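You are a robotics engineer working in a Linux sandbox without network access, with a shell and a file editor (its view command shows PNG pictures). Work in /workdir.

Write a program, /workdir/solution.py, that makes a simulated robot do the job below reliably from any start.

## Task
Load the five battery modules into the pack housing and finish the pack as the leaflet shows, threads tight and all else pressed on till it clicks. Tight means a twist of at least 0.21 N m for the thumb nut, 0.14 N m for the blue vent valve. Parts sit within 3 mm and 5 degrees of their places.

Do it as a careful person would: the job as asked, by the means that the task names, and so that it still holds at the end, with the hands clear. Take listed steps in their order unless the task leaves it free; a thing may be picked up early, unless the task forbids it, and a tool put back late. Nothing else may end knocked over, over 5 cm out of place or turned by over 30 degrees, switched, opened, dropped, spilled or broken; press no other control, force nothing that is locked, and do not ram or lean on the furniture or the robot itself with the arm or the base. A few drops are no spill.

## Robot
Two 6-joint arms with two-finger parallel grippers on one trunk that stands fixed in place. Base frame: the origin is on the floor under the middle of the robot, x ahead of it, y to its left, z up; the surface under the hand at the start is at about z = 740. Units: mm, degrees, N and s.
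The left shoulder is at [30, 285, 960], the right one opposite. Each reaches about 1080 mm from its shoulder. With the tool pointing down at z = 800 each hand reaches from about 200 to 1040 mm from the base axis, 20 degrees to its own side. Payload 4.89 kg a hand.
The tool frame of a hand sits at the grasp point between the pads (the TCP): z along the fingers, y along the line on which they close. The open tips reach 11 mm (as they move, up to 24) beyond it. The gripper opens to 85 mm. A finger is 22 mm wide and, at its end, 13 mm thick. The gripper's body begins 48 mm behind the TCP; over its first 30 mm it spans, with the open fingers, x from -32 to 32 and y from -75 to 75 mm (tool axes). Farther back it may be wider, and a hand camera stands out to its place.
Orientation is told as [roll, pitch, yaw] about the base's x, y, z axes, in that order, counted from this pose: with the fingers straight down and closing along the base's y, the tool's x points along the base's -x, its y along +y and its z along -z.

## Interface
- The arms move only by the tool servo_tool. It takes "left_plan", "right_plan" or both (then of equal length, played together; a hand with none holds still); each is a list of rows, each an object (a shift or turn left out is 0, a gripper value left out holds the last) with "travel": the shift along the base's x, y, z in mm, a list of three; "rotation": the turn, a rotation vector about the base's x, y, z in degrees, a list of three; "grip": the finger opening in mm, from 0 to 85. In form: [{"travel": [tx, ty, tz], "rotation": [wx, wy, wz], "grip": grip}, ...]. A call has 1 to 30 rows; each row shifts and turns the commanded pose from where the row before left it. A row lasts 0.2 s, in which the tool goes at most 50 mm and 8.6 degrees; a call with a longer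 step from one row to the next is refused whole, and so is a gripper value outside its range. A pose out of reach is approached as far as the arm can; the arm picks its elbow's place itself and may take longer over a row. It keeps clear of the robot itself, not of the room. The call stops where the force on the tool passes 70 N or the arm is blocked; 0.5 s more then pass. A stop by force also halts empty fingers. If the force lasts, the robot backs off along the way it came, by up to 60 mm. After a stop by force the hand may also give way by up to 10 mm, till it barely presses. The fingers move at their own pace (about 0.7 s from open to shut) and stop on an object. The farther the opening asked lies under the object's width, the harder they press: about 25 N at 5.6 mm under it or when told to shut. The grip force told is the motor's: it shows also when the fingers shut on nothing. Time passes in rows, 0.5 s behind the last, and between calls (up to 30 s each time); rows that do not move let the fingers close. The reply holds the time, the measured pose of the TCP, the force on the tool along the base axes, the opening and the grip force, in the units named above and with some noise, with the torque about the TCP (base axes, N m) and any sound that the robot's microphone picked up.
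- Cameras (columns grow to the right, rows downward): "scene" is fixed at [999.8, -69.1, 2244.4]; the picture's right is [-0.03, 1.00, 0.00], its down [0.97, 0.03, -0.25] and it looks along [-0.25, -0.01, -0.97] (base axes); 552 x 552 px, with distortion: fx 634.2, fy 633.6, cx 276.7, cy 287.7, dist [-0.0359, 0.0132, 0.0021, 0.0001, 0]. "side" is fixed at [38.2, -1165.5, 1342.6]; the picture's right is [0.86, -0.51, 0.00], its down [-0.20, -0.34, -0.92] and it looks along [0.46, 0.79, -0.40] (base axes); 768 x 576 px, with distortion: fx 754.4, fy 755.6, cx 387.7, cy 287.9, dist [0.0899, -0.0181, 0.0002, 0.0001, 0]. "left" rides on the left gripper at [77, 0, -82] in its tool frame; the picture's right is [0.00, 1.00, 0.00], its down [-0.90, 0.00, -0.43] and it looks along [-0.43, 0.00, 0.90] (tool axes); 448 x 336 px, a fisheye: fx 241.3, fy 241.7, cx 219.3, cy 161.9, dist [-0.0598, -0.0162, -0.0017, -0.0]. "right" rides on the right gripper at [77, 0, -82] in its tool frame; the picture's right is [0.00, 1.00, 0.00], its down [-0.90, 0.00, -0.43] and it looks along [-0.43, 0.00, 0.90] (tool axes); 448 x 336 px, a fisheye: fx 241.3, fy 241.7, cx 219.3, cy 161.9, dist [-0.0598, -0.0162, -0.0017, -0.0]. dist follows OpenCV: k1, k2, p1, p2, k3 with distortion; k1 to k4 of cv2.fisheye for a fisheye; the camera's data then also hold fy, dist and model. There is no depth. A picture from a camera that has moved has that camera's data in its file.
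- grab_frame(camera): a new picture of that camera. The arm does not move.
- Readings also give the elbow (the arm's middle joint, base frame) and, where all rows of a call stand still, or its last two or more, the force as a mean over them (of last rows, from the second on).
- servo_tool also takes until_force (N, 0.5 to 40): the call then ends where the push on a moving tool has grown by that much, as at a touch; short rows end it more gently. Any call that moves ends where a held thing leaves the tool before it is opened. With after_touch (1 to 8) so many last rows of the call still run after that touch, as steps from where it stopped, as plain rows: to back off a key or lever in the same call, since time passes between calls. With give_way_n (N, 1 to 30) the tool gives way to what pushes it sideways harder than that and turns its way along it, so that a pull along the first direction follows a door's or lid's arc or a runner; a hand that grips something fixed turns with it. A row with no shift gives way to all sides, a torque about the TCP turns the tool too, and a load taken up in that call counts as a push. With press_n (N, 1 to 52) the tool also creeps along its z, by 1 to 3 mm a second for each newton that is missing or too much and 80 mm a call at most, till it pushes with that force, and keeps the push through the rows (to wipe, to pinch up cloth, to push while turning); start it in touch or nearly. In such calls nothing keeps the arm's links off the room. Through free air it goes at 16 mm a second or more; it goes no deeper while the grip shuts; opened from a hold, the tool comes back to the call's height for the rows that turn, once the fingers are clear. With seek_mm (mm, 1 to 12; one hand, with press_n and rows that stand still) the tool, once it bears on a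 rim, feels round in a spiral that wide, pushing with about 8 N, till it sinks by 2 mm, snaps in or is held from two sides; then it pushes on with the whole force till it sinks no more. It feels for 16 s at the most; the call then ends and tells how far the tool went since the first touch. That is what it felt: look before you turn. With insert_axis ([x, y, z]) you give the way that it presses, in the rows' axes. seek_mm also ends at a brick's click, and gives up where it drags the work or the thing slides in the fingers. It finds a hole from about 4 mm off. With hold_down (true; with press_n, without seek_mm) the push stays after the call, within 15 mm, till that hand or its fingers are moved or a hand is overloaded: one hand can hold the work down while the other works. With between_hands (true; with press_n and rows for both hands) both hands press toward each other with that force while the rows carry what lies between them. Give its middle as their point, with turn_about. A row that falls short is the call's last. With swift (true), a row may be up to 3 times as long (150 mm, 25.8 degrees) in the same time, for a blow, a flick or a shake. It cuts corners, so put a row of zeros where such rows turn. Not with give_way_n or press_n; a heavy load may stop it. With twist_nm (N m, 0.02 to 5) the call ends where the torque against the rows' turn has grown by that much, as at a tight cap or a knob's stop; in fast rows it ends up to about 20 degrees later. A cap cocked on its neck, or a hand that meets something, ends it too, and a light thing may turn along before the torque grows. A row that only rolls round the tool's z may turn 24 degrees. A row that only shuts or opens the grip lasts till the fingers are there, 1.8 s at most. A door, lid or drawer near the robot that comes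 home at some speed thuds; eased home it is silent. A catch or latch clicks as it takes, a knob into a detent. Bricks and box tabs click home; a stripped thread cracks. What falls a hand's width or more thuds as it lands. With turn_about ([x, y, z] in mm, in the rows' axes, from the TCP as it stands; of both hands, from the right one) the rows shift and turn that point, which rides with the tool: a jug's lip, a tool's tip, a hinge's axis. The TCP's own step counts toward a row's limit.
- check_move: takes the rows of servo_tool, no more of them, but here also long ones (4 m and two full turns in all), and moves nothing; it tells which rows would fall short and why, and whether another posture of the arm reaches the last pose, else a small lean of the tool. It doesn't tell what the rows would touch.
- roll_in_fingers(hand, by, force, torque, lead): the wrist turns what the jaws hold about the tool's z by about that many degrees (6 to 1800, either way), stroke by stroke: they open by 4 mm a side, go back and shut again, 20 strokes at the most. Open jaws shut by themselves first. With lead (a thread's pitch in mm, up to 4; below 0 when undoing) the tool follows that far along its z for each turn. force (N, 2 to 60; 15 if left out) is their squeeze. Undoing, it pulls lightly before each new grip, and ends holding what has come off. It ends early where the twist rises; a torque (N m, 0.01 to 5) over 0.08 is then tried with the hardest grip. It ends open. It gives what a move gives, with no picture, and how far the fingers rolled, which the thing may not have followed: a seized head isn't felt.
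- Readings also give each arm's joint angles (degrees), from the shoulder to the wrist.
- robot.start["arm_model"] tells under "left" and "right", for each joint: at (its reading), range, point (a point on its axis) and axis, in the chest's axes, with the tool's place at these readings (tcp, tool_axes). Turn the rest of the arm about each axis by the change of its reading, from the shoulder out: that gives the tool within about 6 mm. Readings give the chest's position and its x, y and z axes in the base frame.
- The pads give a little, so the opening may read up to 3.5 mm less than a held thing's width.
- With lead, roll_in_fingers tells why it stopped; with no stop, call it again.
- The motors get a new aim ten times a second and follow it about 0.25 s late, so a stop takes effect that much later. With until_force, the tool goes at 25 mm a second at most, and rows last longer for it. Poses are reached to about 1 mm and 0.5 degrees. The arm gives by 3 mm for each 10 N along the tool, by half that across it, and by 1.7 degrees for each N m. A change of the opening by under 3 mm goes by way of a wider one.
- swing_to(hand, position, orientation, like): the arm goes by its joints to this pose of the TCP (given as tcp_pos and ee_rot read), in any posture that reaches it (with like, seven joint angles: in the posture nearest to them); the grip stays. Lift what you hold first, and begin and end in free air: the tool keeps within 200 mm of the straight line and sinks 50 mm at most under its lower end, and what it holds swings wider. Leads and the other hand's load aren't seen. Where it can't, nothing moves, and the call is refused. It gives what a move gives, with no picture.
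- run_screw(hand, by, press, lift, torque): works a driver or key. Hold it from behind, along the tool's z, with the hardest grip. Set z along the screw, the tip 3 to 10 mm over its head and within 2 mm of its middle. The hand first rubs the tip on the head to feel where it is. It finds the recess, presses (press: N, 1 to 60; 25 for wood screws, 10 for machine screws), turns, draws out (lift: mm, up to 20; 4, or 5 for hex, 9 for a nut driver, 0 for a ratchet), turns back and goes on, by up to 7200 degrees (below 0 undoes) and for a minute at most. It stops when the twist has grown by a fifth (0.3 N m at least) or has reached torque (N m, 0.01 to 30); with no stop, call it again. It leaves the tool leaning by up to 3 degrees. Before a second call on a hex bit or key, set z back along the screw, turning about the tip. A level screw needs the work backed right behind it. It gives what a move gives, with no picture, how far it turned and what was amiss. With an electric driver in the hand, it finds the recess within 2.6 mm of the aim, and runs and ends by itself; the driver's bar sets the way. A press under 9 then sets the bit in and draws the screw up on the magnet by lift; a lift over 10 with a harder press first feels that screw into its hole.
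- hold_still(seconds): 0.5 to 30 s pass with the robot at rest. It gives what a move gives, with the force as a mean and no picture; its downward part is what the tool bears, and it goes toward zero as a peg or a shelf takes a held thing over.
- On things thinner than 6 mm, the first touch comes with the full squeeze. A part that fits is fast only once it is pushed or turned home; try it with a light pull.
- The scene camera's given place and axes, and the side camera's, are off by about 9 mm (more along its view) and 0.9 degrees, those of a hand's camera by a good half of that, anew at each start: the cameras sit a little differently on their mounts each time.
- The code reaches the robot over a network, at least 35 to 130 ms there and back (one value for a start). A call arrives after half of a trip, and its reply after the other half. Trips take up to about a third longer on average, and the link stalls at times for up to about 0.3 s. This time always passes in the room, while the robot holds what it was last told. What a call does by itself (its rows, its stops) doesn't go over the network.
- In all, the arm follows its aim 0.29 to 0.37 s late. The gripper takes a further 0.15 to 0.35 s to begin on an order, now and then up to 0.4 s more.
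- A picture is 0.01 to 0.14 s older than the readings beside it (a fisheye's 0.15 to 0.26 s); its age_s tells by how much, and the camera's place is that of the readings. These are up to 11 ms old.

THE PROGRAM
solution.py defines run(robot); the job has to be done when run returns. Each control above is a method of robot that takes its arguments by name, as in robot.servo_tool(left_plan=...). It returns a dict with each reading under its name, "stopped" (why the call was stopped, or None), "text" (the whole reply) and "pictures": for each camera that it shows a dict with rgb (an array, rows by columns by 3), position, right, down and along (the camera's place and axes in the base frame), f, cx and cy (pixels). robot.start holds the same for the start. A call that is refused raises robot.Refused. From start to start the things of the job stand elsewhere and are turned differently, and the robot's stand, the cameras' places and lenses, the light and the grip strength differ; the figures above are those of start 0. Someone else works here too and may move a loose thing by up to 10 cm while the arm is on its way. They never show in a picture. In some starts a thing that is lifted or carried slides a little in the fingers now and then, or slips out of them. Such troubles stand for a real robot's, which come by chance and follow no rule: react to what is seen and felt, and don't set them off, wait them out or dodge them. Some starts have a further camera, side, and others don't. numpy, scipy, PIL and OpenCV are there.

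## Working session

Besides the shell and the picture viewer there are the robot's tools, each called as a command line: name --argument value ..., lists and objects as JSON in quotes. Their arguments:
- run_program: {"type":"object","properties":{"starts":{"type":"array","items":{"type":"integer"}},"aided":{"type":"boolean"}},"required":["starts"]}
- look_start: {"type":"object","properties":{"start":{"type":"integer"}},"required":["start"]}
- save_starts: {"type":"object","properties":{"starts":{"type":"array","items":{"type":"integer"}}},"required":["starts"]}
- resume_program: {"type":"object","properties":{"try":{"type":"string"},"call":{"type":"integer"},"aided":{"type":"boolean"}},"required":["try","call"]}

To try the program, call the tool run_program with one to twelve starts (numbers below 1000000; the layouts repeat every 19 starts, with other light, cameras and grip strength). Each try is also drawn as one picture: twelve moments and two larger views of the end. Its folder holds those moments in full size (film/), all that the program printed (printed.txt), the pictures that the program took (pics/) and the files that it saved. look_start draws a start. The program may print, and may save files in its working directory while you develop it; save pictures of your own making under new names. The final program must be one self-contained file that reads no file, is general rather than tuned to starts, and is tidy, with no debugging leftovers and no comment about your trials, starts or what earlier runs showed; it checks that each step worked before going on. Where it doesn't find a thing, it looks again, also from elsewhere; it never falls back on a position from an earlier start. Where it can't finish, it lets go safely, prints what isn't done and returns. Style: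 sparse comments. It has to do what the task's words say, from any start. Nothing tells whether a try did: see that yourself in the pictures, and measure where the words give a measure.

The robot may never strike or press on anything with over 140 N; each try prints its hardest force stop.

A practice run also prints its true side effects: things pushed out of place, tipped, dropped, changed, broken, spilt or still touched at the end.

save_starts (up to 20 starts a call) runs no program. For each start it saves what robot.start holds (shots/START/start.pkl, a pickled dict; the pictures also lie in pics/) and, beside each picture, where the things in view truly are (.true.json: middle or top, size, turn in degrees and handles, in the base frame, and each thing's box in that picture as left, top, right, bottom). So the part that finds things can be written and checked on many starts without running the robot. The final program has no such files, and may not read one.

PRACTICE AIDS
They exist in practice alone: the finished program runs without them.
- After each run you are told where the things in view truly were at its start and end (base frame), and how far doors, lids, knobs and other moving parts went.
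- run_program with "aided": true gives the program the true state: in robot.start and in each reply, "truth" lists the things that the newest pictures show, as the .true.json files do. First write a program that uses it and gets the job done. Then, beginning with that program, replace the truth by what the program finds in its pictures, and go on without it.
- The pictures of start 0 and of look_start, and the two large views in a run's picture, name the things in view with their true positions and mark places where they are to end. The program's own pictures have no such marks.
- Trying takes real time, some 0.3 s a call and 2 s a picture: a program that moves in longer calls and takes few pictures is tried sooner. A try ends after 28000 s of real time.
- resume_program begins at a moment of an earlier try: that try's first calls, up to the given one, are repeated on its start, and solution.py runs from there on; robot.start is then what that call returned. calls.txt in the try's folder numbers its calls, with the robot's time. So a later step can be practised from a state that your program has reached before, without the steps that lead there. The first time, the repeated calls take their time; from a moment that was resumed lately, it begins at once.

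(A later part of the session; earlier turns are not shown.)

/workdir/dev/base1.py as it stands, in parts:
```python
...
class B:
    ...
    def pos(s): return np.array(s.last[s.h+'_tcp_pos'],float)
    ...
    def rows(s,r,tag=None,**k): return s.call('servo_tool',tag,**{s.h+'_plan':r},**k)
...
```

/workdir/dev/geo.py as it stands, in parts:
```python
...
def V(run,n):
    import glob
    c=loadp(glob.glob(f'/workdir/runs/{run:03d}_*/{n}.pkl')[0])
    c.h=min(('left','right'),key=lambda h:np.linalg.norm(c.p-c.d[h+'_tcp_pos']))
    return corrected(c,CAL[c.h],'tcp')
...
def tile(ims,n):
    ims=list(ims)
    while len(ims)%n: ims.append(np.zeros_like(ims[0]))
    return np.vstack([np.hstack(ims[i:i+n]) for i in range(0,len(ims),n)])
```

```bash
cd /workdir; cut -c1-160 runs/007*/printed.txt | sed -n 45,72p; cd dev; python3 - <<'E'
from geo import *
cv2.imwrite('../pics/a.png',tile([cv2.resize(V(7,n).img,None,fx=1.3,fy=1.3,interpolation=cv2.INTER_CUBIC) for n in ('mod1_g','mod1_a','mod1_b','mod1_c','mod1_d','mod0_d')],3))
E
```

```text
mod1 at 681.3 -379.8 789.5 R 0.1 0.1 95.0 F -0.2 0.0 -0.3 M -0.02 -0.01 0.04 g 66.4 0.1 it 2
  grasp 681.3 -379.8 789.6 R 0.1 0.1 95.0 F 1.2 1.4 -0.1 M -0.18 0.05 0.06 g 52.1 24.8  
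  lifted 680.0 -379.6 888.9 R -0.1 0.1 95.0 F 0.8 -0.3 -4.4 M -0.01 0.0 0.01 g 52.1 24.4  
  above 585.8 -102.4 829.2 R 0.0 0.1 -0.1 F 0.6 -0.2 -4.2 M -0.03 0.01 0.01 g 52.1 24.1 it 7
  down 584.9 -102.3 820.4 R 0.0 0.1 -0.1 F -0.3 -0.2 -4.9 M 0.01 -0.01 0.01 g 52.1 24.2 stopped in row 6 (right hand): touch {'stopped in row 6 (right hand)'}
  push 586.0 -102.6 819.5 R 0.0 -0.3 -0.1 F -0.3 0.9 -1.2 M 0.0 -0.21 -0.03 g 52.1 24.3  
  push 586.0 -102.6 819.4 R 0.0 -0.2 -0.1 F -2.1 -1.0 5.8 M -0.04 -0.11 0.02 g 52.1 25.0  
  push 586.1 -102.5 819.4 R 0.0 -0.1 -0.1 F -3.9 -1.9 13.9 M -0.04 0.03 0.04 g 52.1 24.4  
  push 586.1 -102.3 817.7 R 0.0 -0.2 -0.1 F -2.3 -1.4 17.2 M -0.04 0.05 0.02 g 52.1 24.2  
  push 586.2 -102.2 814.5 R -0.1 -0.5 0.1 F -2.7 -1.2 17.0 M -0.04 0.07 -0.19 g 52.1 24.8  
  push 585.9 -102.1 807.5 R 0.1 -0.2 0.1 F -0.2 -1.5 7.5 M 0.01 -0.15 0.03 g 52.1 25.3  
  push 585.9 -102.1 807.5 R 0.1 -0.2 0.1 F -2.0 -0.9 13.8 M -0.03 -0.03 0.02 g 52.1 24.5  
  push 586.1 -102.1 806.1 R 0.0 -0.2 0.1 F -1.3 -2.2 16.9 M -0.08 0.03 -0.02 g 52.1 24.9  
  relax 586.0 -102.3 806.1 R 0.0 -0.2 0.2 F 0.3 2.0 6.7 M -0.05 0.07 0.06 g 52.1 24.6  
  open 585.7 -102.4 806.1 R 0.0 -0.2 0.2 F 0.9 0.1 -0.6 M 0.03 -0.02 0.0 g 57.6 0.1  
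mod0 at 529.6 -403.2 789.4 R 0.1 0.1 93.1 F 0.2 -0.4 0.0 M 0.01 0.03 -0.05 g 66.7 0.0 it 2
  grasp 529.4 -403.2 788.5 R 0.1 0.1 93.1 F 0.2 -0.4 0.4 M -0.12 -0.03 -0.01 g 51.9 24.6  
  lifted 529.4 -404.0 891.8 R -0.3 0.1 93.1 F 0.1 -0.1 -4.2 M 0.01 0.0 -0.02 g 51.9 24.5  
  above 585.0 -174.4 829.9 R -0.3 -0.1 0.1 F 0.1 -0.4 -5.0 M 0.0 0.0 -0.02 g 51.9 24.2 it 4
  down 585.1 -174.4 811.3 R -0.4 0.0 0.2 F -0.2 0.9 -3.2 M -0.07 -0.02 0.12 g 51.9 25.3 stopped in row 9 (right hand): touch {'stopped in row 9 (right hand)'}
  push 585.1 -174.4 811.2 R -0.4 0.0 0.2 F -1.1 0.5 3.4 M -0.08 0.06 0.04 g 51.9 24.6  
  push 585.1 -174.3 811.1 R -0.5 0.0 0.2 F -4.3 0.1 8.8 M -0.13 0.06 0.03 g 51.9 24.6  
  push 585.2 -174.2 810.8 R -0.8 -0.1 0.1 F -5.4 -1.1 15.1 M -0.33 0.17 0.02 g 51.9 25.1  
  push 585.3 -174.2 810.5 R -1.0 -0.3 0.1 F -6.5 -1.6 22.4 M -0.47 0.09 -0.06 g 51.9 24.6  
  push 585.4 -174.2 809.8 R -1.5 -0.5 0.0 F -6.2 -1.9 27.2 M -0.72 -0.01 -0.1 g 52.5 24.9  
  push 585.8 -174.2 809.1 R -2.2 -0.8 -0.2 F -9.7 -1.5 30.3 M -1.11 -0.08 -0.18 g 52.8 25.0  
  push 585.7 -173.8 807.5 R -3.0 -1.0 -0.2 F -7.0 -3.3 34.6 M -1.52 -0.11 -0.16 g 53.5 23.6  
  push 586.2 -173.7 806.9 R -3.5 -1.1 -0.3 F -8.2 -2.8 38.1 M -1.87 -0.1 -0.22 g 54.6 24.5  
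```

View /workdir/pics/a.png

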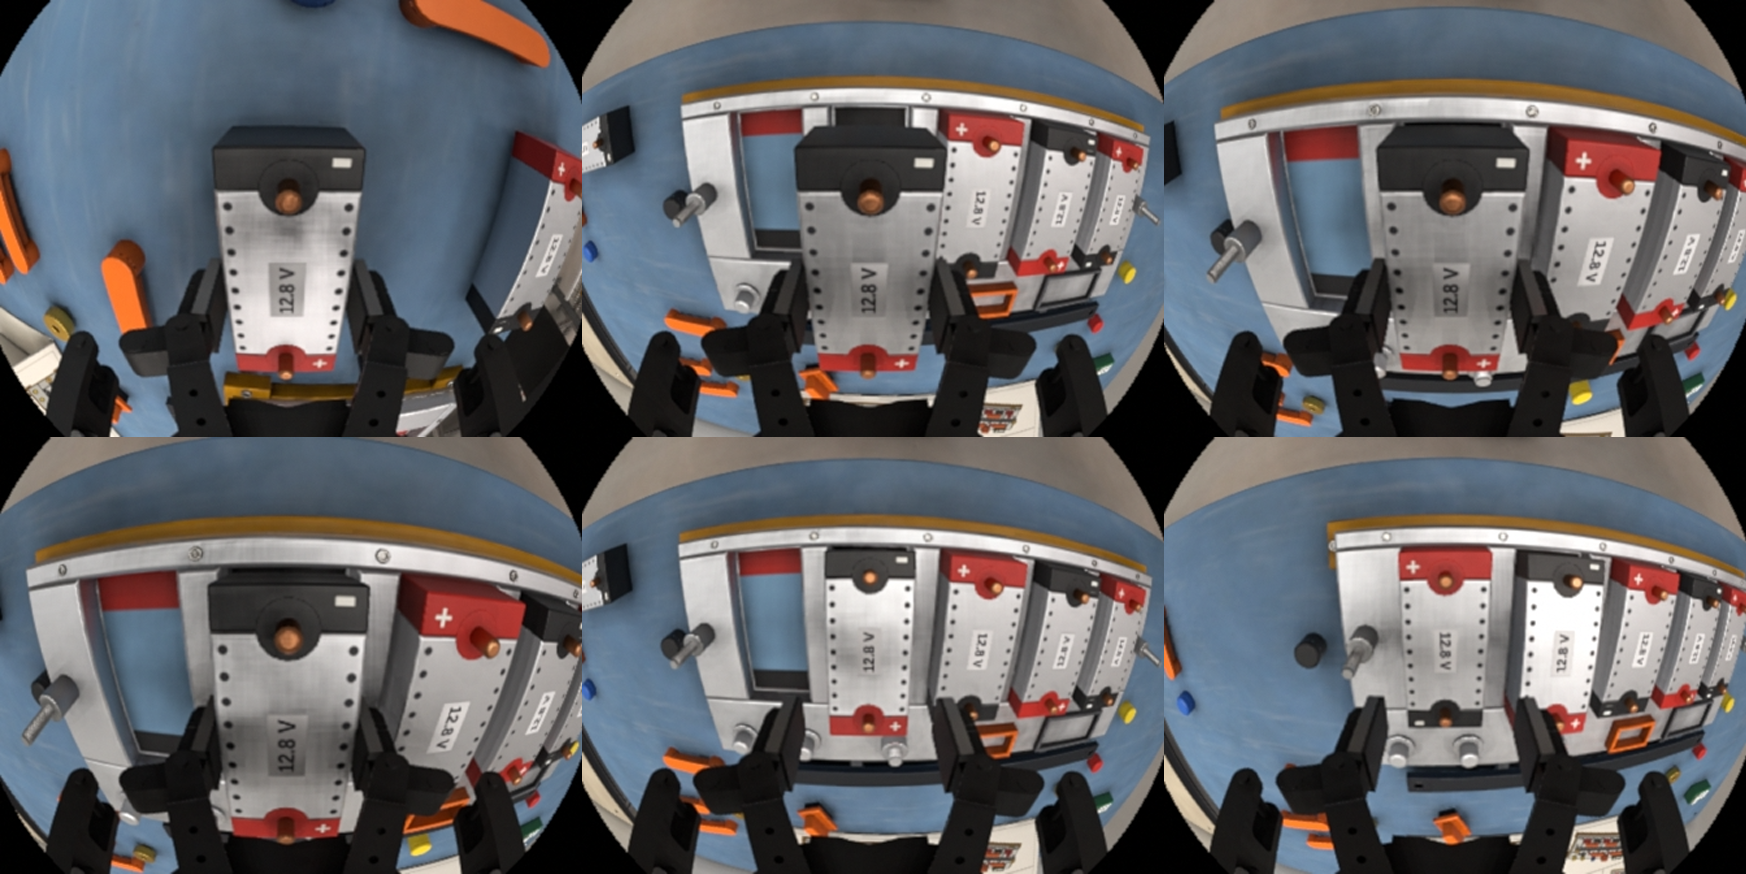

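```bash
cd /workdir && cat dev/base1.py > solution.py; cat >> solution.py <<'E'
def run(robot):
    b=B(robot); b.h='left'; cmd=b.pos(); cy=0
    def go(rows,**k):
        nonlocal cmd,cy
        for r in rows: cmd=cmd+r.get('travel',[0,0,0]); cy+=r.get('rotation',[0,0,0])[2]
        b.rows(rows,**k); e=b.pos()-cmd; r=b.last['left_ee_rot']
        return '%.1f %.1f %.1f (%.1f %.1f %.1f)'%(*e,r[0],r[1],r[2]-cy)
    T=lambda *v:{'travel':list(v)}
    go([T(-10,-30,-35)]*5+[{}])
    print('eps',[go([T(0,0,.01)]) for i in range(8)])
    print('eps5',[go([T(0,0,.01)]*5) for i in range(8)])
    print('z1',[go([T(0,0,-1)]) for i in range(12)])
    print('z2 zero',[go([T(0,0,2),{}]) for i in range(8)])
    print('z10/1',[go([T(0,0,10*(-1)**i)]) for i in range(8)])
    print('z10/5',[go([T(0,0,2*(-1)**i)]*5) for i in range(8)])
    print('z10/20',[go([T(0,0,.5*(-1)**i)]*20) for i in range(8)])
    print('uf',[go([T(0,0,2*(-1)**i)]*5,until_force=10) for i in range(8)])
    print('gw',[go([T(0,0,2*(-1)**i)]*5,give_way_n=5) for i in range(6)])
    print('x.2',[go([T(.2,0,0)]) for i in range(14)])
    print('x.7',[go([T(.7,0,0)]) for i in range(8)])
    print('x1.5',[go([T(-1.5,0,0)]) for i in range(8)])
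    print('x2.7',[go([T(2.7,0,0)]) for i in range(6)])
    print('r.13',[go([{'rotation':[0,0,.13]}]) for i in range(12)])
    print('r1.3',[go([{'rotation':[0,0,-1.3]}]) for i in range(6)])
    print('r3.3',[go([{'rotation':[0,0,3.3*(-1)**i]}]*2) for i in range(6)])
E
```

```text
(no output)
```

run_program --starts '[0]'

```text
start 0: the program ran to its end; ended at 176 s after 135 calls; force stops 0; side effects: none; picture: runs/008_start0/film.png
truly, at the start (base frame, mm): small battery module middle [608.0, 323.0, 766.0], turned 19.0 degrees; small battery module middle [941.0, 261.0, 766.0], turned 90.0 degrees; small battery module middle [714.0, 360.0, 766.0], turned -163.0 degrees; small battery module middle [529.0, -403.0, 766.0], turned 3.0 degrees; small battery module middle [681.0, -380.0, 766.0], turned -175.0 degrees; black clamp bar middle [757.0, -3.0, 757.0], turned -89.0 degrees; thumb nut middle [837.0, 191.0, 749.0], turned 87.0 degrees; thumb nut middle [864.0, -280.0, 749.0], turned 38.0 degrees; orange busbar link middle [595.0, -512.0, 750.0], turned 4.0 degrees; orange busbar link middle [774.0, -323.0, 750.0], turned 90.0 degrees; orange busbar link middle [942.0, -354.0, 750.0], turned 105.0 degrees; orange busbar link middle [883.0, -381.0, 750.0], turned 101.0 degrees; red pole cover middle [797.0, 241.0, 751.0], turned 113.0 degrees; black pole cover middle [608.0, -286.0, 751.0], turned -19.0 degrees; yellow coolant cap middle [702.0, 257.0, 751.0], turned 168.0 degrees; yellow coolant cap middle [813.0, 50.0, 751.0], turned 19.0 degrees
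truly, at the end (base frame, mm): small battery module middle [608.0, 323.0, 766.0], turned 19.0 degrees; small battery module middle [941.0, 261.0, 766.0], turned 90.0 degrees; small battery module middle [714.0, 360.0, 766.0], turned -163.0 degrees; small battery module middle [529.0, -403.0, 766.0], turned 3.0 degrees; small battery module middle [681.0, -380.0, 766.0], turned -175.0 degrees; black clamp bar middle [757.0, -3.0, 757.0], turned -89.0 degrees; thumb nut middle [837.0, 191.0, 749.0], turned 87.0 degrees; thumb nut middle [864.0, -280.0, 749.0], turned 38.0 degrees; orange busbar link middle [595.0, -512.0, 750.0], turned 4.0 degrees; orange busbar link middle [774.0, -323.0, 750.0], turned 90.0 degrees; orange busbar link middle [942.0, -354.0, 750.0], turned 105.0 degrees; orange busbar link middle [883.0, -381.0, 750.0], turned 101.0 degrees; red pole cover middle [797.0, 241.0, 751.0], turned 113.0 degrees; black pole cover middle [608.0, -286.0, 751.0], turned -19.0 degrees; yellow coolant cap middle [702.0, 257.0, 751.0], turned 168.0 degrees; yellow coolant cap middle [813.0, 50.0, 751.0], turned 19.0 degrees
)', '-0.4 -0.0 -1.4 (0.0 0.0 0.0)', '-0.4 0.1 -0.3 (0.0 0.0 0.0)', '0.0 -0.2 -1.1 (0.0 0.0 0.0)', '0.3 -0.1 -0.8 (0.0 0.0 0.0)']
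uf ['0.1 -0.1 -0.9 (0.0 0.0 0.0)', '0.0 -0.1 -0.6 (0.0 0.0 0.0)', '0.1 -0.2 -0.2 (0.0 0.0 0.0)', '0.5 -0.3 0.3 (0.0 0.0 0.0)', '-0.6 0.8 -0.2 (0.0 0.0 0.0)', '-0.2 -0.3 -0.1 (0.0 0.0 0.0)', '-0.2 0.6 -0.6 (0.0 0.0 0.0)', '-0.3 -0.0 -1.0 (0.0 0.0 0.0)']
gw ['-0.3 -0.3 -0.7 (0.0 0.0 0.0)', '-0.4 -0.1 -0.6 (0.0 0.0 0.0)', '-0.2 -0.1 -1.3 (0.0 0.0 0.0)', '-0.5 0.2 -0.9 (0.0 0.0 0.0)', '-0.2 0.2 -0.6 (0.0 0.0 0.0)', '-0.2 0.2 -1.0 (0.0 0.0 0.0)']
x.2 ['-0.4 0.2 -0.9 (0.0 0.0 0.0)', '-0.6 0.2 -0.9 (0.0 0.0 0.0)', '-0.8 0.2 -0.9 (0.0 0.0 0.0)', '-1.0 0.2 -0.9 (0.0 0.0 0.0)', '-1.2 0.2 -0.9 (0.0 0.0 0.0)', '-1.4 0.2 -0.9 (0.0 0.0 0.0)', '-0.6 0.3 -1.0 (0.0 0.0 0.0)', '-0.9 0.3 -1.0 (0.0 0.0 0.0)', '-1.1 0.2 -1.0 (0.0 0.0 0.0)', '-0.1 0.1 -1.0 (0.0 0.0 0.0)', '-0.4 0.2 -1.1 (0.0 0.0 0.0)', '-0.6 0.2 -1.1 (0.0 0.0 0.0)', '0.2 0.4 -0.9 (0.0 0.0 0.0)', '-0.1 0.4 -1.1 (0.0 0.0 0.0)']
x.7 ['-0.8 0.4 -1.1 (0.0 0.0 0.0)', '-0.2 0.3 -0.7 (0.0 0.0 0.0)', '-1.0 0.3 -0.8 (0.0 0.0 0.0)', '-0.8 0.4 -1.0 (0.0 0.0 0.0)', '-1.6 0.4 -1.0 (0.0 0.0 0.0)', '-1.2 0.4 -0.8 (0.0 0.0 0.0)', '-0.7 0.4 -0.8 (0.0 0.0 0.0)', '-0.6 0.5 -0.9 (0.0 0.0 0.0)']
x1.5 ['-0.0 0.5 -1.6 (0.0 0.0 0.0)', '-0.5 0.5 -1.8 (0.0 0.0 0.0)', '0.2 -0.5 -1.7 (0.0 0.0 0.0)', '-0.2 0.3 -0.9 (0.0 0.0 0.0)', '0.5 -0.5 -0.9 (0.0 0.0 0.0)', '-0.3 0.3 -0.9 (0.0 0.0 0.0)', '-0.5 0.5 -0.8 (0.0 0.0 0.0)', '0.1 0.5 -0.9 (0.0 0.0 0.0)']
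x2.7 ['-0.8 0.4 -1.0 (0.0 0.0 0.0)', '-0.1 0.3 -0.4 (0.0 0.0 0.0)', '-0.5 -0.3 -0.7 (0.0 0.0 0.0)', '-0.2 -0.4 -0.5 (0.0 0.0 0.0)', '-1.0 0.8 -0.8 (0.0 0.0 0.0)', '-0.4 -0.4 -1.6 (0.0 0.0 0.0)']
r.13 ['-0.4 -0.3 -1.4 (0.0 0.0 -0.1)', '-0.4 -0.3 -1.4 (0.0 0.0 -0.3)', '-0.4 0.5 -0.4 (0.0 0.0 0.1)', '-0.4 0.4 -0.5 (0.0 0.0 -0.0)', '-0.4 0.4 -0.5 (0.0 0.0 -0.2)', '-0.4 0.4 -0.5 (0.0 0.0 -0.3)', '-0.3 0.4 -1.9 (0.0 0.0 0.1)', '-0.3 0.4 -1.8 (0.0 0.0 -0.0)', '-0.3 0.4 -1.8 (0.0 0.0 -0.2)', '-0.3 0.4 -1.8 (0.0 0.0 -0.3)', '-0.3 0.4 -1.8 (0.0 0.0 0.1)', '-0.3 0.4 -1.8 (0.0 0.0 -0.1)']
r1.3 ['-0.3 0.4 -1.8 (0.0 0.0 0.0)', '-0.3 0.4 -1.8 (0.0 0.0 -0.2)', '-0.4 0.4 -1.8 (0.0 0.0 0.1)', '-0.4 0.4 -1.9 (0.0 0.0 -0.1)', '-0.4 0.4 -1.9 (0.0 0.0 -0.1)', '-0.2 0.5 -0.7 (0.0 0.0 0.0)']
r3.3 ['-0.2 0.5 -1.0 (0.0 0.0 -0.1)', '-0.2 0.5 -1.0 (-0.1 0.0 -0.1)', '-0.2 0.5 -1.0 (-0.1 0.0 -0.1)', '-0.4 1.3 -1.1 (-0.1 0.0 -0.3)', '-0.4 0.1 -1.1 (0.0 0.0 -0.2)', '-0.7 1.1 -1.0 (-0.1 0.0 -0.3)']
```

```bash
cd /workdir; sed "s/', '/ | /g; s/-0\.0/0/g; s/0\.0/0/g" runs/008*/printed.txt
```

```text
eps ['0.7 1.2 0.1 (0 0 0) | 0.7 1.2 0.1 (0 0 0) | 0.7 1.2 0.1 (0 0 0) | 0.7 1.2 0.1 (0 0 0) | 0.7 1.2 0.1 (0 0 0) | 0.7 1.2 0 (0 0 0) | 0.7 1.2 0 (0 0 0) | 0.7 1.2 0 (0 0 0)']
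eps5 ['0.7 1.2 0 (0 0 0) | 0.7 1.2 -0.1 (0 0 0) | 0.7 1.2 -0.1 (0 0 0) | 0.7 1.2 -0.2 (0 0 0) | 0.7 1.2 -0.2 (0 0 0) | 0.7 1.2 -0.3 (0 0 0) | 0.7 1.2 -0.3 (0 0 0) | 0.7 1.2 -0.4 (0 0 0)']
z1 ['0.5 0.3 -0.5 (0 0 0) | 0.8 0.1 -0.5 (0 0 0) | 0.7 0.4 -0.3 (0 0 0) | 0.7 0.4 -0.5 (0 0 0) | 0.5 0.3 -0.7 (0 0 0) | 0.7 0.4 -0.4 (0 0 0) | 0.4 0.2 -0.7 (0 0 0) | -0.4 0.3 -0.5 (0 0 0) | -0.3 0.3 -0.5 (0 0 0) | -0.3 0.3 0.6 (0 0 0) | -0.2 0.4 -0.7 (0 0 0) | -0.5 0.3 -0.6 (0 0 0)']
z2 zero ['-0.2 -0.7 -0.5 (0 0 0) | -0.5 -0.5 -0.3 (0 0 0) | -0.5 0.3 -1.4 (0 0 0) | -0.5 0.3 -1.5 (0 0 0) | -0.4 0.3 -1.6 (0 0 0) | -0.3 0.2 -1.4 (0 0 0) | -0.3 0.4 -0.7 (0 0 0) | -0.3 0.6 -0.8 (0 0 0)']
z10/1 ['-0.3 -0.8 -1.2 (0 0 0) | -0.6 -0.7 -0.7 (0 0 0) | -1.4 -0.1 -0.4 (0 0 0) | -0.8 -0.6 -1.3 (0 0 0) | -0.7 0.4 -0.7 (0 0 0) | -0.8 0.1 -0.2 (0 0 0) | 0.3 0.1 -0.9 (0 0 0) | -0.3 0.3 -0.2 (0 0 0)']
z10/5 ['-0.1 0.2 -0.9 (0 0 0) | -0.3 -0.5 -0.4 (0 0 0) | -0.2 -0.5 -0.9 (0 0 0) | -0.2 0.5 -0.5 (0 0 0) | -0.3 -0.1 -0.4 (0 0 0) | -0.2 -0.2 -0.8 (0 0 0) | -1.2 -0.4 -0.2 (0 0 0) | 0.2 0 -0.7 (0 0 0)']
z10/20 ['-0.5 0.8 -0.4 (0 0 0) | 0.7 0.5 -0.4 (0 0 0) | -0.2 0.4 -0.7 (0 0 0) | 0.6 0.1 -0.8 (0 0 0) | -0.4 0 -1.4 (0 0 0) | -0.4 0.1 -0.3 (0 0 0) | 0 -0.2 -1.1 (0 0 0) | 0.3 -0.1 -0.8 (0 0 0)']
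uf ['0.1 -0.1 -0.9 (0 0 0) | 0 -0.1 -0.6 (0 0 0) | 0.1 -0.2 -0.2 (0 0 0) | 0.5 -0.3 0.3 (0 0 0) | -0.6 0.8 -0.2 (0 0 0) | -0.2 -0.3 -0.1 (0 0 0) | -0.2 0.6 -0.6 (0 0 0) | -0.3 0 -1.0 (0 0 0)']
gw ['-0.3 -0.3 -0.7 (0 0 0) | -0.4 -0.1 -0.6 (0 0 0) | -0.2 -0.1 -1.3 (0 0 0) | -0.5 0.2 -0.9 (0 0 0) | -0.2 0.2 -0.6 (0 0 0) | -0.2 0.2 -1.0 (0 0 0)']
x.2 ['-0.4 0.2 -0.9 (0 0 0) | -0.6 0.2 -0.9 (0 0 0) | -0.8 0.2 -0.9 (0 0 0) | -1.0 0.2 -0.9 (0 0 0) | -1.2 0.2 -0.9 (0 0 0) | -1.4 0.2 -0.9 (0 0 0) | -0.6 0.3 -1.0 (0 0 0) | -0.9 0.3 -1.0 (0 0 0) | -1.1 0.2 -1.0 (0 0 0) | -0.1 0.1 -1.0 (0 0 0) | -0.4 0.2 -1.1 (0 0 0) | -0.6 0.2 -1.1 (0 0 0) | 0.2 0.4 -0.9 (0 0 0) | -0.1 0.4 -1.1 (0 0 0)']
x.7 ['-0.8 0.4 -1.1 (0 0 0) | -0.2 0.3 -0.7 (0 0 0) | -1.0 0.3 -0.8 (0 0 0) | -0.8 0.4 -1.0 (0 0 0) | -1.6 0.4 -1.0 (0 0 0) | -1.2 0.4 -0.8 (0 0 0) | -0.7 0.4 -0.8 (0 0 0) | -0.6 0.5 -0.9 (0 0 0)']
x1.5 ['0 0.5 -1.6 (0 0 0) | -0.5 0.5 -1.8 (0 0 0) | 0.2 -0.5 -1.7 (0 0 0) | -0.2 0.3 -0.9 (0 0 0) | 0.5 -0.5 -0.9 (0 0 0) | -0.3 0.3 -0.9 (0 0 0) | -0.5 0.5 -0.8 (0 0 0) | 0.1 0.5 -0.9 (0 0 0)']
x2.7 ['-0.8 0.4 -1.0 (0 0 0) | -0.1 0.3 -0.4 (0 0 0) | -0.5 -0.3 -0.7 (0 0 0) | -0.2 -0.4 -0.5 (0 0 0) | -1.0 0.8 -0.8 (0 0 0) | -0.4 -0.4 -1.6 (0 0 0)']
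r.13 ['-0.4 -0.3 -1.4 (0 0 -0.1) | -0.4 -0.3 -1.4 (0 0 -0.3) | -0.4 0.5 -0.4 (0 0 0.1) | -0.4 0.4 -0.5 (0 0 0) | -0.4 0.4 -0.5 (0 0 -0.2) | -0.4 0.4 -0.5 (0 0 -0.3) | -0.3 0.4 -1.9 (0 0 0.1) | -0.3 0.4 -1.8 (0 0 0) | -0.3 0.4 -1.8 (0 0 -0.2) | -0.3 0.4 -1.8 (0 0 -0.3) | -0.3 0.4 -1.8 (0 0 0.1) | -0.3 0.4 -1.8 (0 0 -0.1)']
r1.3 ['-0.3 0.4 -1.8 (0 0 0) | -0.3 0.4 -1.8 (0 0 -0.2) | -0.4 0.4 -1.8 (0 0 0.1) | -0.4 0.4 -1.9 (0 0 -0.1) | -0.4 0.4 -1.9 (0 0 -0.1) | -0.2 0.5 -0.7 (0 0 0)']
r3.3 ['-0.2 0.5 -1.0 (0 0 -0.1) | -0.2 0.5 -1.0 (-0.1 0 -0.1) | -0.2 0.5 -1.0 (-0.1 0 -0.1) | -0.4 1.3 -1.1 (-0.1 0 -0.3) | -0.4 0.1 -1.1 (0 0 -0.2) | -0.7 1.1 -1.0 (-0.1 0 -0.3)']
```

```bash
cd /workdir; ls; ls dev runs; wc -l dev/*.py; cat dev/base1.py
```

```text
dev
pics
runs
shots
solution.py
start0
dev:
base0.py
base1.py
cal1.py
cam.py
dims.py
dims2.py
geo.py
par_cam.pkl
par_tcp.pkl

runs:
002_start0
003_start0
004_start0
005_start0
006_start0
007_start0
008_start0
   31 dev/base0.py
   65 dev/base1.py
   66 dev/cal1.py
   49 dev/cam.py
   89 dev/dims.py
   18 dev/dims2.py
   54 dev/geo.py
  372 total
import numpy as np, cv2, pickle, time
from scipy.spatial.transform import Rotation as Rot
R0=np.diag([-1.,1,-1])
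def rot(r,p,y): return Rot.from_euler('xyz',[r,p,y],degrees=True).as_matrix()
def tip(g): return np.interp(g,[0,12,24,36,52,70,85],[23.8,24.1,24.1,22.9,20.7,16.1,11])
STD=('t:','left_','right_','chest','left joints','right joints')
class B:
    def __init__(s,robot):
        s.r=robot; s.last=robot.start; s.h='left'; s.keys=set(robot.start)
    def pos(s): return np.array(s.last[s.h+'_tcp_pos'],float)
    def yaw(s):
        j=s.last[s.h+'_joint angles']; y=s.last[s.h+'_ee_rot'][2]
        g=(j[6]-j[0])*(-1 if s.h=='left' else 1)*SG
        return y+360*round((g-y)/360)
    def F(s): return np.array(s.last[s.h+'_force'])
    def call(s,name,tag=None,**k):
        o=getattr(s.r,name)(**k)
        if 'left_tcp_pos' in o: s.last=o
        ex=[l.split('; the commanded')[0].replace('the force on the tool changed by as much as was asked','touch') for l in o['text'].split('\n') if not l.startswith(STD)]
        nk=set(o)-s.keys; s.keys|=nk
        if tag or ex: s.st(tag or name,' | '.join(ex),nk or '')
        if 'out of reach' in o['text']: raise RuntimeError('reach')
        return o
    def st(s,tag,*a):
        o=s.last;h=s.h
        f=lambda k:' '.join(str(x) for x in o[h+k])
        print(tag,f('_tcp_pos'),'R',f('_ee_rot'),'F',f('_force'),'M',f('_moment'),'g',o[h+'_grip_width'],o[h+'_grasp_force'],*a)
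    def rows(s,r,tag=None,**k): return s.call('servo_tool',tag,**{s.h+'_plan':r},**k)
    def move(s,p,yaw=None,grip=None,tol=None,tag=None,**k):
        for it in range(8):
            d=np.array(p,float)-s.pos(); e=s.last[s.h+'_ee_rot']
            dy=0 if yaw is None else yaw-s.yaw()
            if it and (tol is None or (np.hypot(d[0],d[1])<tol and abs(d[2])<1 and abs(dy)<0.35)): break
            w=np.array([0,0,dy])
            if abs(dy)<3: w=Rot.from_matrix(rot(0,0,e[2]+dy)@rot(*e).T).as_rotvec(degrees=True)
            n=int(max(1,np.ceil(np.linalg.norm(d)/45),np.ceil(abs(dy)/8.3)))
            row={'travel':(d/n).tolist(),'rotation':(w/n).tolist()}
            if grip is not None and it==0: row['grip']=grip
            R=[row]*n+[{}]
            while R:
                o=s.rows(R[:30],**k); R=R[30:]
                if o['stopped']: return o
        if tag: s.st(tag,'it',it)
        return o
    def shot(s,cam,name):
        o=s.r.grab_frame(camera=cam)
        p=dict(o['pictures'][cam]); 
        for h in ('left','right'):
            for k in ('_tcp_pos','_ee_rot','_grip_width'): p[h+k]=o.get(h+k,s.last[h+k])
        pickle.dump(p,open(f'{name}.pkl','wb'))
        return o
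    def pick(s,name,x,y,yaw,w,ztip,zc=860,sq=6):
        s.move([*s.pos()[:2],max(zc,s.pos()[2])]); s.move([x,y,zc],yaw,min(85,w+14))
        s.move([x,y,ztip+tip(w)],yaw,tol=.7,tag=name+' at')
        s.rows([{'grip':w-sq}]); s.rows([{},{},{}],'  grasp'); s.shot(s.h,name+'_g')
        s.move([x,y,zc]); s.rows([{},{},{}],'  lifted')
    def push(s,n,step,fmax):
        for i in range(n):
            o=s.rows([{'travel':[0,0,-step]},{},{}],'  push')
            if s.F()[2]>fmax or o['stopped']: break
    def release(s,w,zc=860):
        s.rows([{'travel':[0,0,max(0,s.F()[2])*.3]},{},{}],'  relax')
        s.rows([{'grip':w+5}]); s.rows([{},{}],'  open'); s.move([*s.pos()[:2],zc])
    def park(s): s.move([*s.pos()[:2],900]); s.move([480,480 if s.h=='left' else -480,980],0,85)
SG=-1
```

```bash
cd /workdir; cat dev/cam.py dev/geo.py; cat solution.py | tail -40
```

```text
import json, numpy as np, cv2
class Cam:
    def __init__(s,d):
        s.p=np.array(d['position'],float)
        R=np.array([d['right'],d['down'],d['along']],float).T
        u,_,v=np.linalg.svd(R); s.R=u@v
        s.fx=d['f']; s.fy=d.get('fy',d['f']); s.cx=d['cx']; s.cy=d['cy']
        s.dist=np.array(d.get('dist',[0]*5),float); s.fish=d.get('model')=='fisheye'
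        s.K=np.array([[s.fx,0,s.cx],[0,s.fy,s.cy],[0,0,1]])
    def proj(s,P):
        P=np.asarray(P,float); q=(P-s.p)@s.R
        if s.fish:
            r=np.hypot(q[...,0],q[...,1]); th=np.arctan2(r,q[...,2]); t2=th*th; k=s.dist
            d=th*(1+t2*(k[0]+t2*(k[1]+t2*(k[2]+t2*k[3]))))/np.maximum(r,1e-9)
            x,y=q[...,0]*d,q[...,1]*d
        else:
            x,y=q[...,0]/q[...,2],q[...,1]/q[...,2]; r2=x*x+y*y; k1,k2,p1,p2,k3=s.dist
            g=1+r2*(k1+r2*(k2+r2*k3))
            x,y=x*g+2*p1*x*y+p2*(r2+2*x*x),y*g+p1*(r2+2*y*y)+2*p2*x*y
        return np.stack([s.fx*x+s.cx,s.fy*y+s.cy],-1)
    def ray(s,uv):
        uv=np.asarray(uv,float).reshape(-1,1,2)
        n=cv2.fisheye.undistortPoints(uv,s.K,s.dist[:4]) if s.fish else cv2.undistortPoints(uv,s.K,s.dist)
        n=n.reshape(-1,2); d=np.c_[n,np.ones(len(n))]@s.R.T
        return d/np.linalg.norm(d,axis=1,keepdims=True)
    def hit(s,uv,z):
        d=s.ray(uv); return s.p+d*((z-s.p[2])/d[:,2])[:,None]
def load(path):
    c=Cam(json.load(open(path+'.json'))); c.img=cv2.imread(path+'.png'); return c
def tri(cs,uvs):
    A=np.zeros((3,3)); b=np.zeros(3)
    for c,uv in zip(cs,uvs):
        d=c.ray(uv)[0]; M=np.eye(3)-np.outer(d,d); A+=M; b+=M@c.p
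    return np.linalg.solve(A,b)
import pickle
def loadp(path):
    d=pickle.load(open(path,'rb')); c=Cam(d); c.img=d['rgb'][...,::-1].copy(); c.d=d; return c
def rect(c,o,u,v,w,h,s):
    X,Y=np.meshgrid(np.arange(int(w*s))/s,np.arange(int(h*s))/s)
    P=np.asarray(o,float)+X[...,None]*np.asarray(u,float)+Y[...,None]*np.asarray(v,float)
    m=c.proj(P).astype(np.float32)
    return cv2.remap(c.img,m[...,0],m[...,1],cv2.INTER_CUBIC)
def grid(im,x0,y0,s,step=20):
    im=im.copy(); h,w=im.shape[:2]
    for x in range(int(np.ceil(x0/step)*step),int(x0+h/s),step):
        r=int(round((x-x0)*s)); cv2.line(im,(0,r),(12,r),(0,255,0),1); cv2.putText(im,str(x),(14,r+4),0,0.4,(0,255,0),1)
    for y in range(int(np.ceil(y0/step)*step),int(y0+w/s),step):
        r=int(round((y-y0)*s)); cv2.line(im,(r,0),(r,12),(0,255,0),1); cv2.putText(im,str(y),(r-12,24),0,0.4,(0,255,0),1)
    return im
from cam import *
from scipy.spatial.transform import Rotation as Rot
import copy
R0=np.diag([-1.,1,-1])
def rot(r,p,y): return Rot.from_euler('xyz',[r,p,y],degrees=True).as_matrix()
def rv(w): return Rot.from_rotvec(np.radians(w)).as_matrix()
NOM=np.array([[0,-0.9023,-0.4311],[1,0,0],[0,-0.4311,0.9023]]); u,_,v=np.linalg.svd(NOM); NOM=u@v
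def corrected(c,x,mode='cam'):
    k=copy.copy(c)
    if mode=='tcp':
        R=rot(*c.d[c.h+'_ee_rot'])@R0; p=np.array(c.d[c.h+'_tcp_pos'])+R@[77,0,-82]; Rc=R@NOM
    else: p,Rc=c.p,c.R
    k.p=p+Rc@NOM.T@x[:3]; k.R=Rc@rv(x[3:6])
    return k
def seg(a,b,n,side,w,m=0):
    a=np.array(a,float); b=np.array(b,float); t=(np.arange(n)+.5)/n
    d=(b-a)/np.linalg.norm(b-a); a=a+m*d; b=b-m*d
    return np.c_[a+t[:,None]*(b-a),np.tile(d,(n,1)),np.tile(side,(n,1)),np.tile(w,(n,1))]
def hidden(o,P,boxes):
    d=P-o; h=np.zeros(len(P),bool)
    for lo,hi in boxes:
        t0=(np.array(lo)-o)/d; t1=(np.array(hi)-o)/d
        a=np.minimum(t0,t1).max(1); b=np.maximum(t0,t1).min(1)
        h|=(a<b)&(a<0.995)&(b>0)
    return h
def measure(c,P,T,S,W,span):
    uv=c.proj(P); t=c.proj(P+T*.2)-uv; t/=np.linalg.norm(t,axis=1,keepdims=True)
    n=np.c_[-t[:,1],t[:,0]]; n*=np.sign(((c.proj(P+S*.2)-uv)*n).sum(1))[:,None]
    s=np.arange(-span-1,span+1.01,.5); im=c.img[...,::-1].astype(np.float32); pr=0
    for k in (-1,0,1):
        g=(uv[:,None]+s[None,:,None]*n[:,None]+k*t[:,None]).astype(np.float32)
        pr=pr+(cv2.remap(im,g[...,0],g[...,1],cv2.INTER_CUBIC)*W[:,None]).sum(2)/3
    g=pr[:,2:]-pr[:,:-2]; s=s[1:-1]
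    pk=(g[:,1:-1]>=g[:,:-2])&(g[:,1:-1]>=g[:,2:]); i=np.argmax((g*np.exp(-.5*(s/span)**2))[:,1:-1]*pk,1)+1; r=np.arange(len(P))
    a,b,d=g[r,i-1],g[r,i],g[r,i+1]
    off=s[i]+.25*(a-d)/np.minimum(a-2*b+d,-1e-6)
    ok=(b>8)&(b>=a)&(b>=d)
    return uv,n,off,ok
def free(c,uv):
    x,y=uv.T
    return (x>8)&(x<440)&(y>4)&(np.hypot(x-c.cx,y-c.cy)<222)&((y<200)|((y<290)&(x>155)&(x<285)))
CAL={'left':np.array([-2.08,3.07,3.71,.19,-.22,.39]),'right':np.array([7.23,-.49,-8.05,-.04,-.08,-.55])}
def V(run,n):
    import glob
    c=loadp(glob.glob(f'/workdir/runs/{run:03d}_*/{n}.pkl')[0])
    c.h=min(('left','right'),key=lambda h:np.linalg.norm(c.p-c.d[h+'_tcp_pos']))
    return corrected(c,CAL[c.h],'tcp')
def crop(c,P,r=60,s=3.5):
    u=c.proj(np.array(P,float)); M=np.array([[s,0,(r-u[0])*s],[0,s,(r-u[1])*s]])
    return cv2.warpAffine(c.img,M,(int(2*r*s),int(2*r*s)),flags=cv2.INTER_CUBIC),M
def tile(ims,n):
    ims=list(ims)
    while len(ims)%n: ims.append(np.zeros_like(ims[0]))
    return np.vstack([np.hstack(ims[i:i+n]) for i in range(0,len(ims),n)])
        return o
    def pick(s,name,x,y,yaw,w,ztip,zc=860,sq=6):
        s.move([*s.pos()[:2],max(zc,s.pos()[2])]); s.move([x,y,zc],yaw,min(85,w+14))
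        s.move([x,y,ztip+tip(w)],yaw,tol=.7,tag=name+' at')
        s.rows([{'grip':w-sq}]); s.rows([{},{},{}],'  grasp'); s.shot(s.h,name+'_g')
        s.move([x,y,zc]); s.rows([{},{},{}],'  lifted')
    def push(s,n,step,fmax):
        for i in range(n):
            o=s.rows([{'travel':[0,0,-step]},{},{}],'  push')
            if s.F()[2]>fmax or o['stopped']: break
    def release(s,w,zc=860):
        s.rows([{'travel':[0,0,max(0,s.F()[2])*.3]},{},{}],'  relax')
        s.rows([{'grip':w+5}]); s.rows([{},{}],'  open'); s.move([*s.pos()[:2],zc])
    def park(s): s.move([*s.pos()[:2],900]); s.move([480,480 if s.h=='left' else -480,980],0,85)
SG=-1
def run(robot):
    b=B(robot); b.h='left'; cmd=b.pos(); cy=0
    def go(rows,**k):
        nonlocal cmd,cy
        for r in rows: cmd=cmd+r.get('travel',[0,0,0]); cy+=r.get('rotation',[0,0,0])[2]
        b.rows(rows,**k); e=b.pos()-cmd; r=b.last['left_ee_rot']
        return '%.1f %.1f %.1f (%.1f %.1f %.1f)'%(*e,r[0],r[1],r[2]-cy)
    T=lambda *v:{'travel':list(v)}
    go([T(-10,-30,-35)]*5+[{}])
    print('eps',[go([T(0,0,.01)]) for i in range(8)])
    print('eps5',[go([T(0,0,.01)]*5) for i in range(8)])
    print('z1',[go([T(0,0,-1)]) for i in range(12)])
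    print('z2 zero',[go([T(0,0,2),{}]) for i in range(8)])
    print('z10/1',[go([T(0,0,10*(-1)**i)]) for i in range(8)])
    print('z10/5',[go([T(0,0,2*(-1)**i)]*5) for i in range(8)])
    print('z10/20',[go([T(0,0,.5*(-1)**i)]*20) for i in range(8)])
    print('uf',[go([T(0,0,2*(-1)**i)]*5,until_force=10) for i in range(8)])
    print('gw',[go([T(0,0,2*(-1)**i)]*5,give_way_n=5) for i in range(6)])
    print('x.2',[go([T(.2,0,0)]) for i in range(14)])
    print('x.7',[go([T(.7,0,0)]) for i in range(8)])
    print('x1.5',[go([T(-1.5,0,0)]) for i in range(8)])
    print('x2.7',[go([T(2.7,0,0)]) for i in range(6)])
    print('r.13',[go([{'rotation':[0,0,.13]}]) for i in range(12)])
    print('r1.3',[go([{'rotation':[0,0,-1.3]}]) for i in range(6)])
    print('r3.3',[go([{'rotation':[0,0,3.3*(-1)**i]}]*2) for i in range(6)])
```

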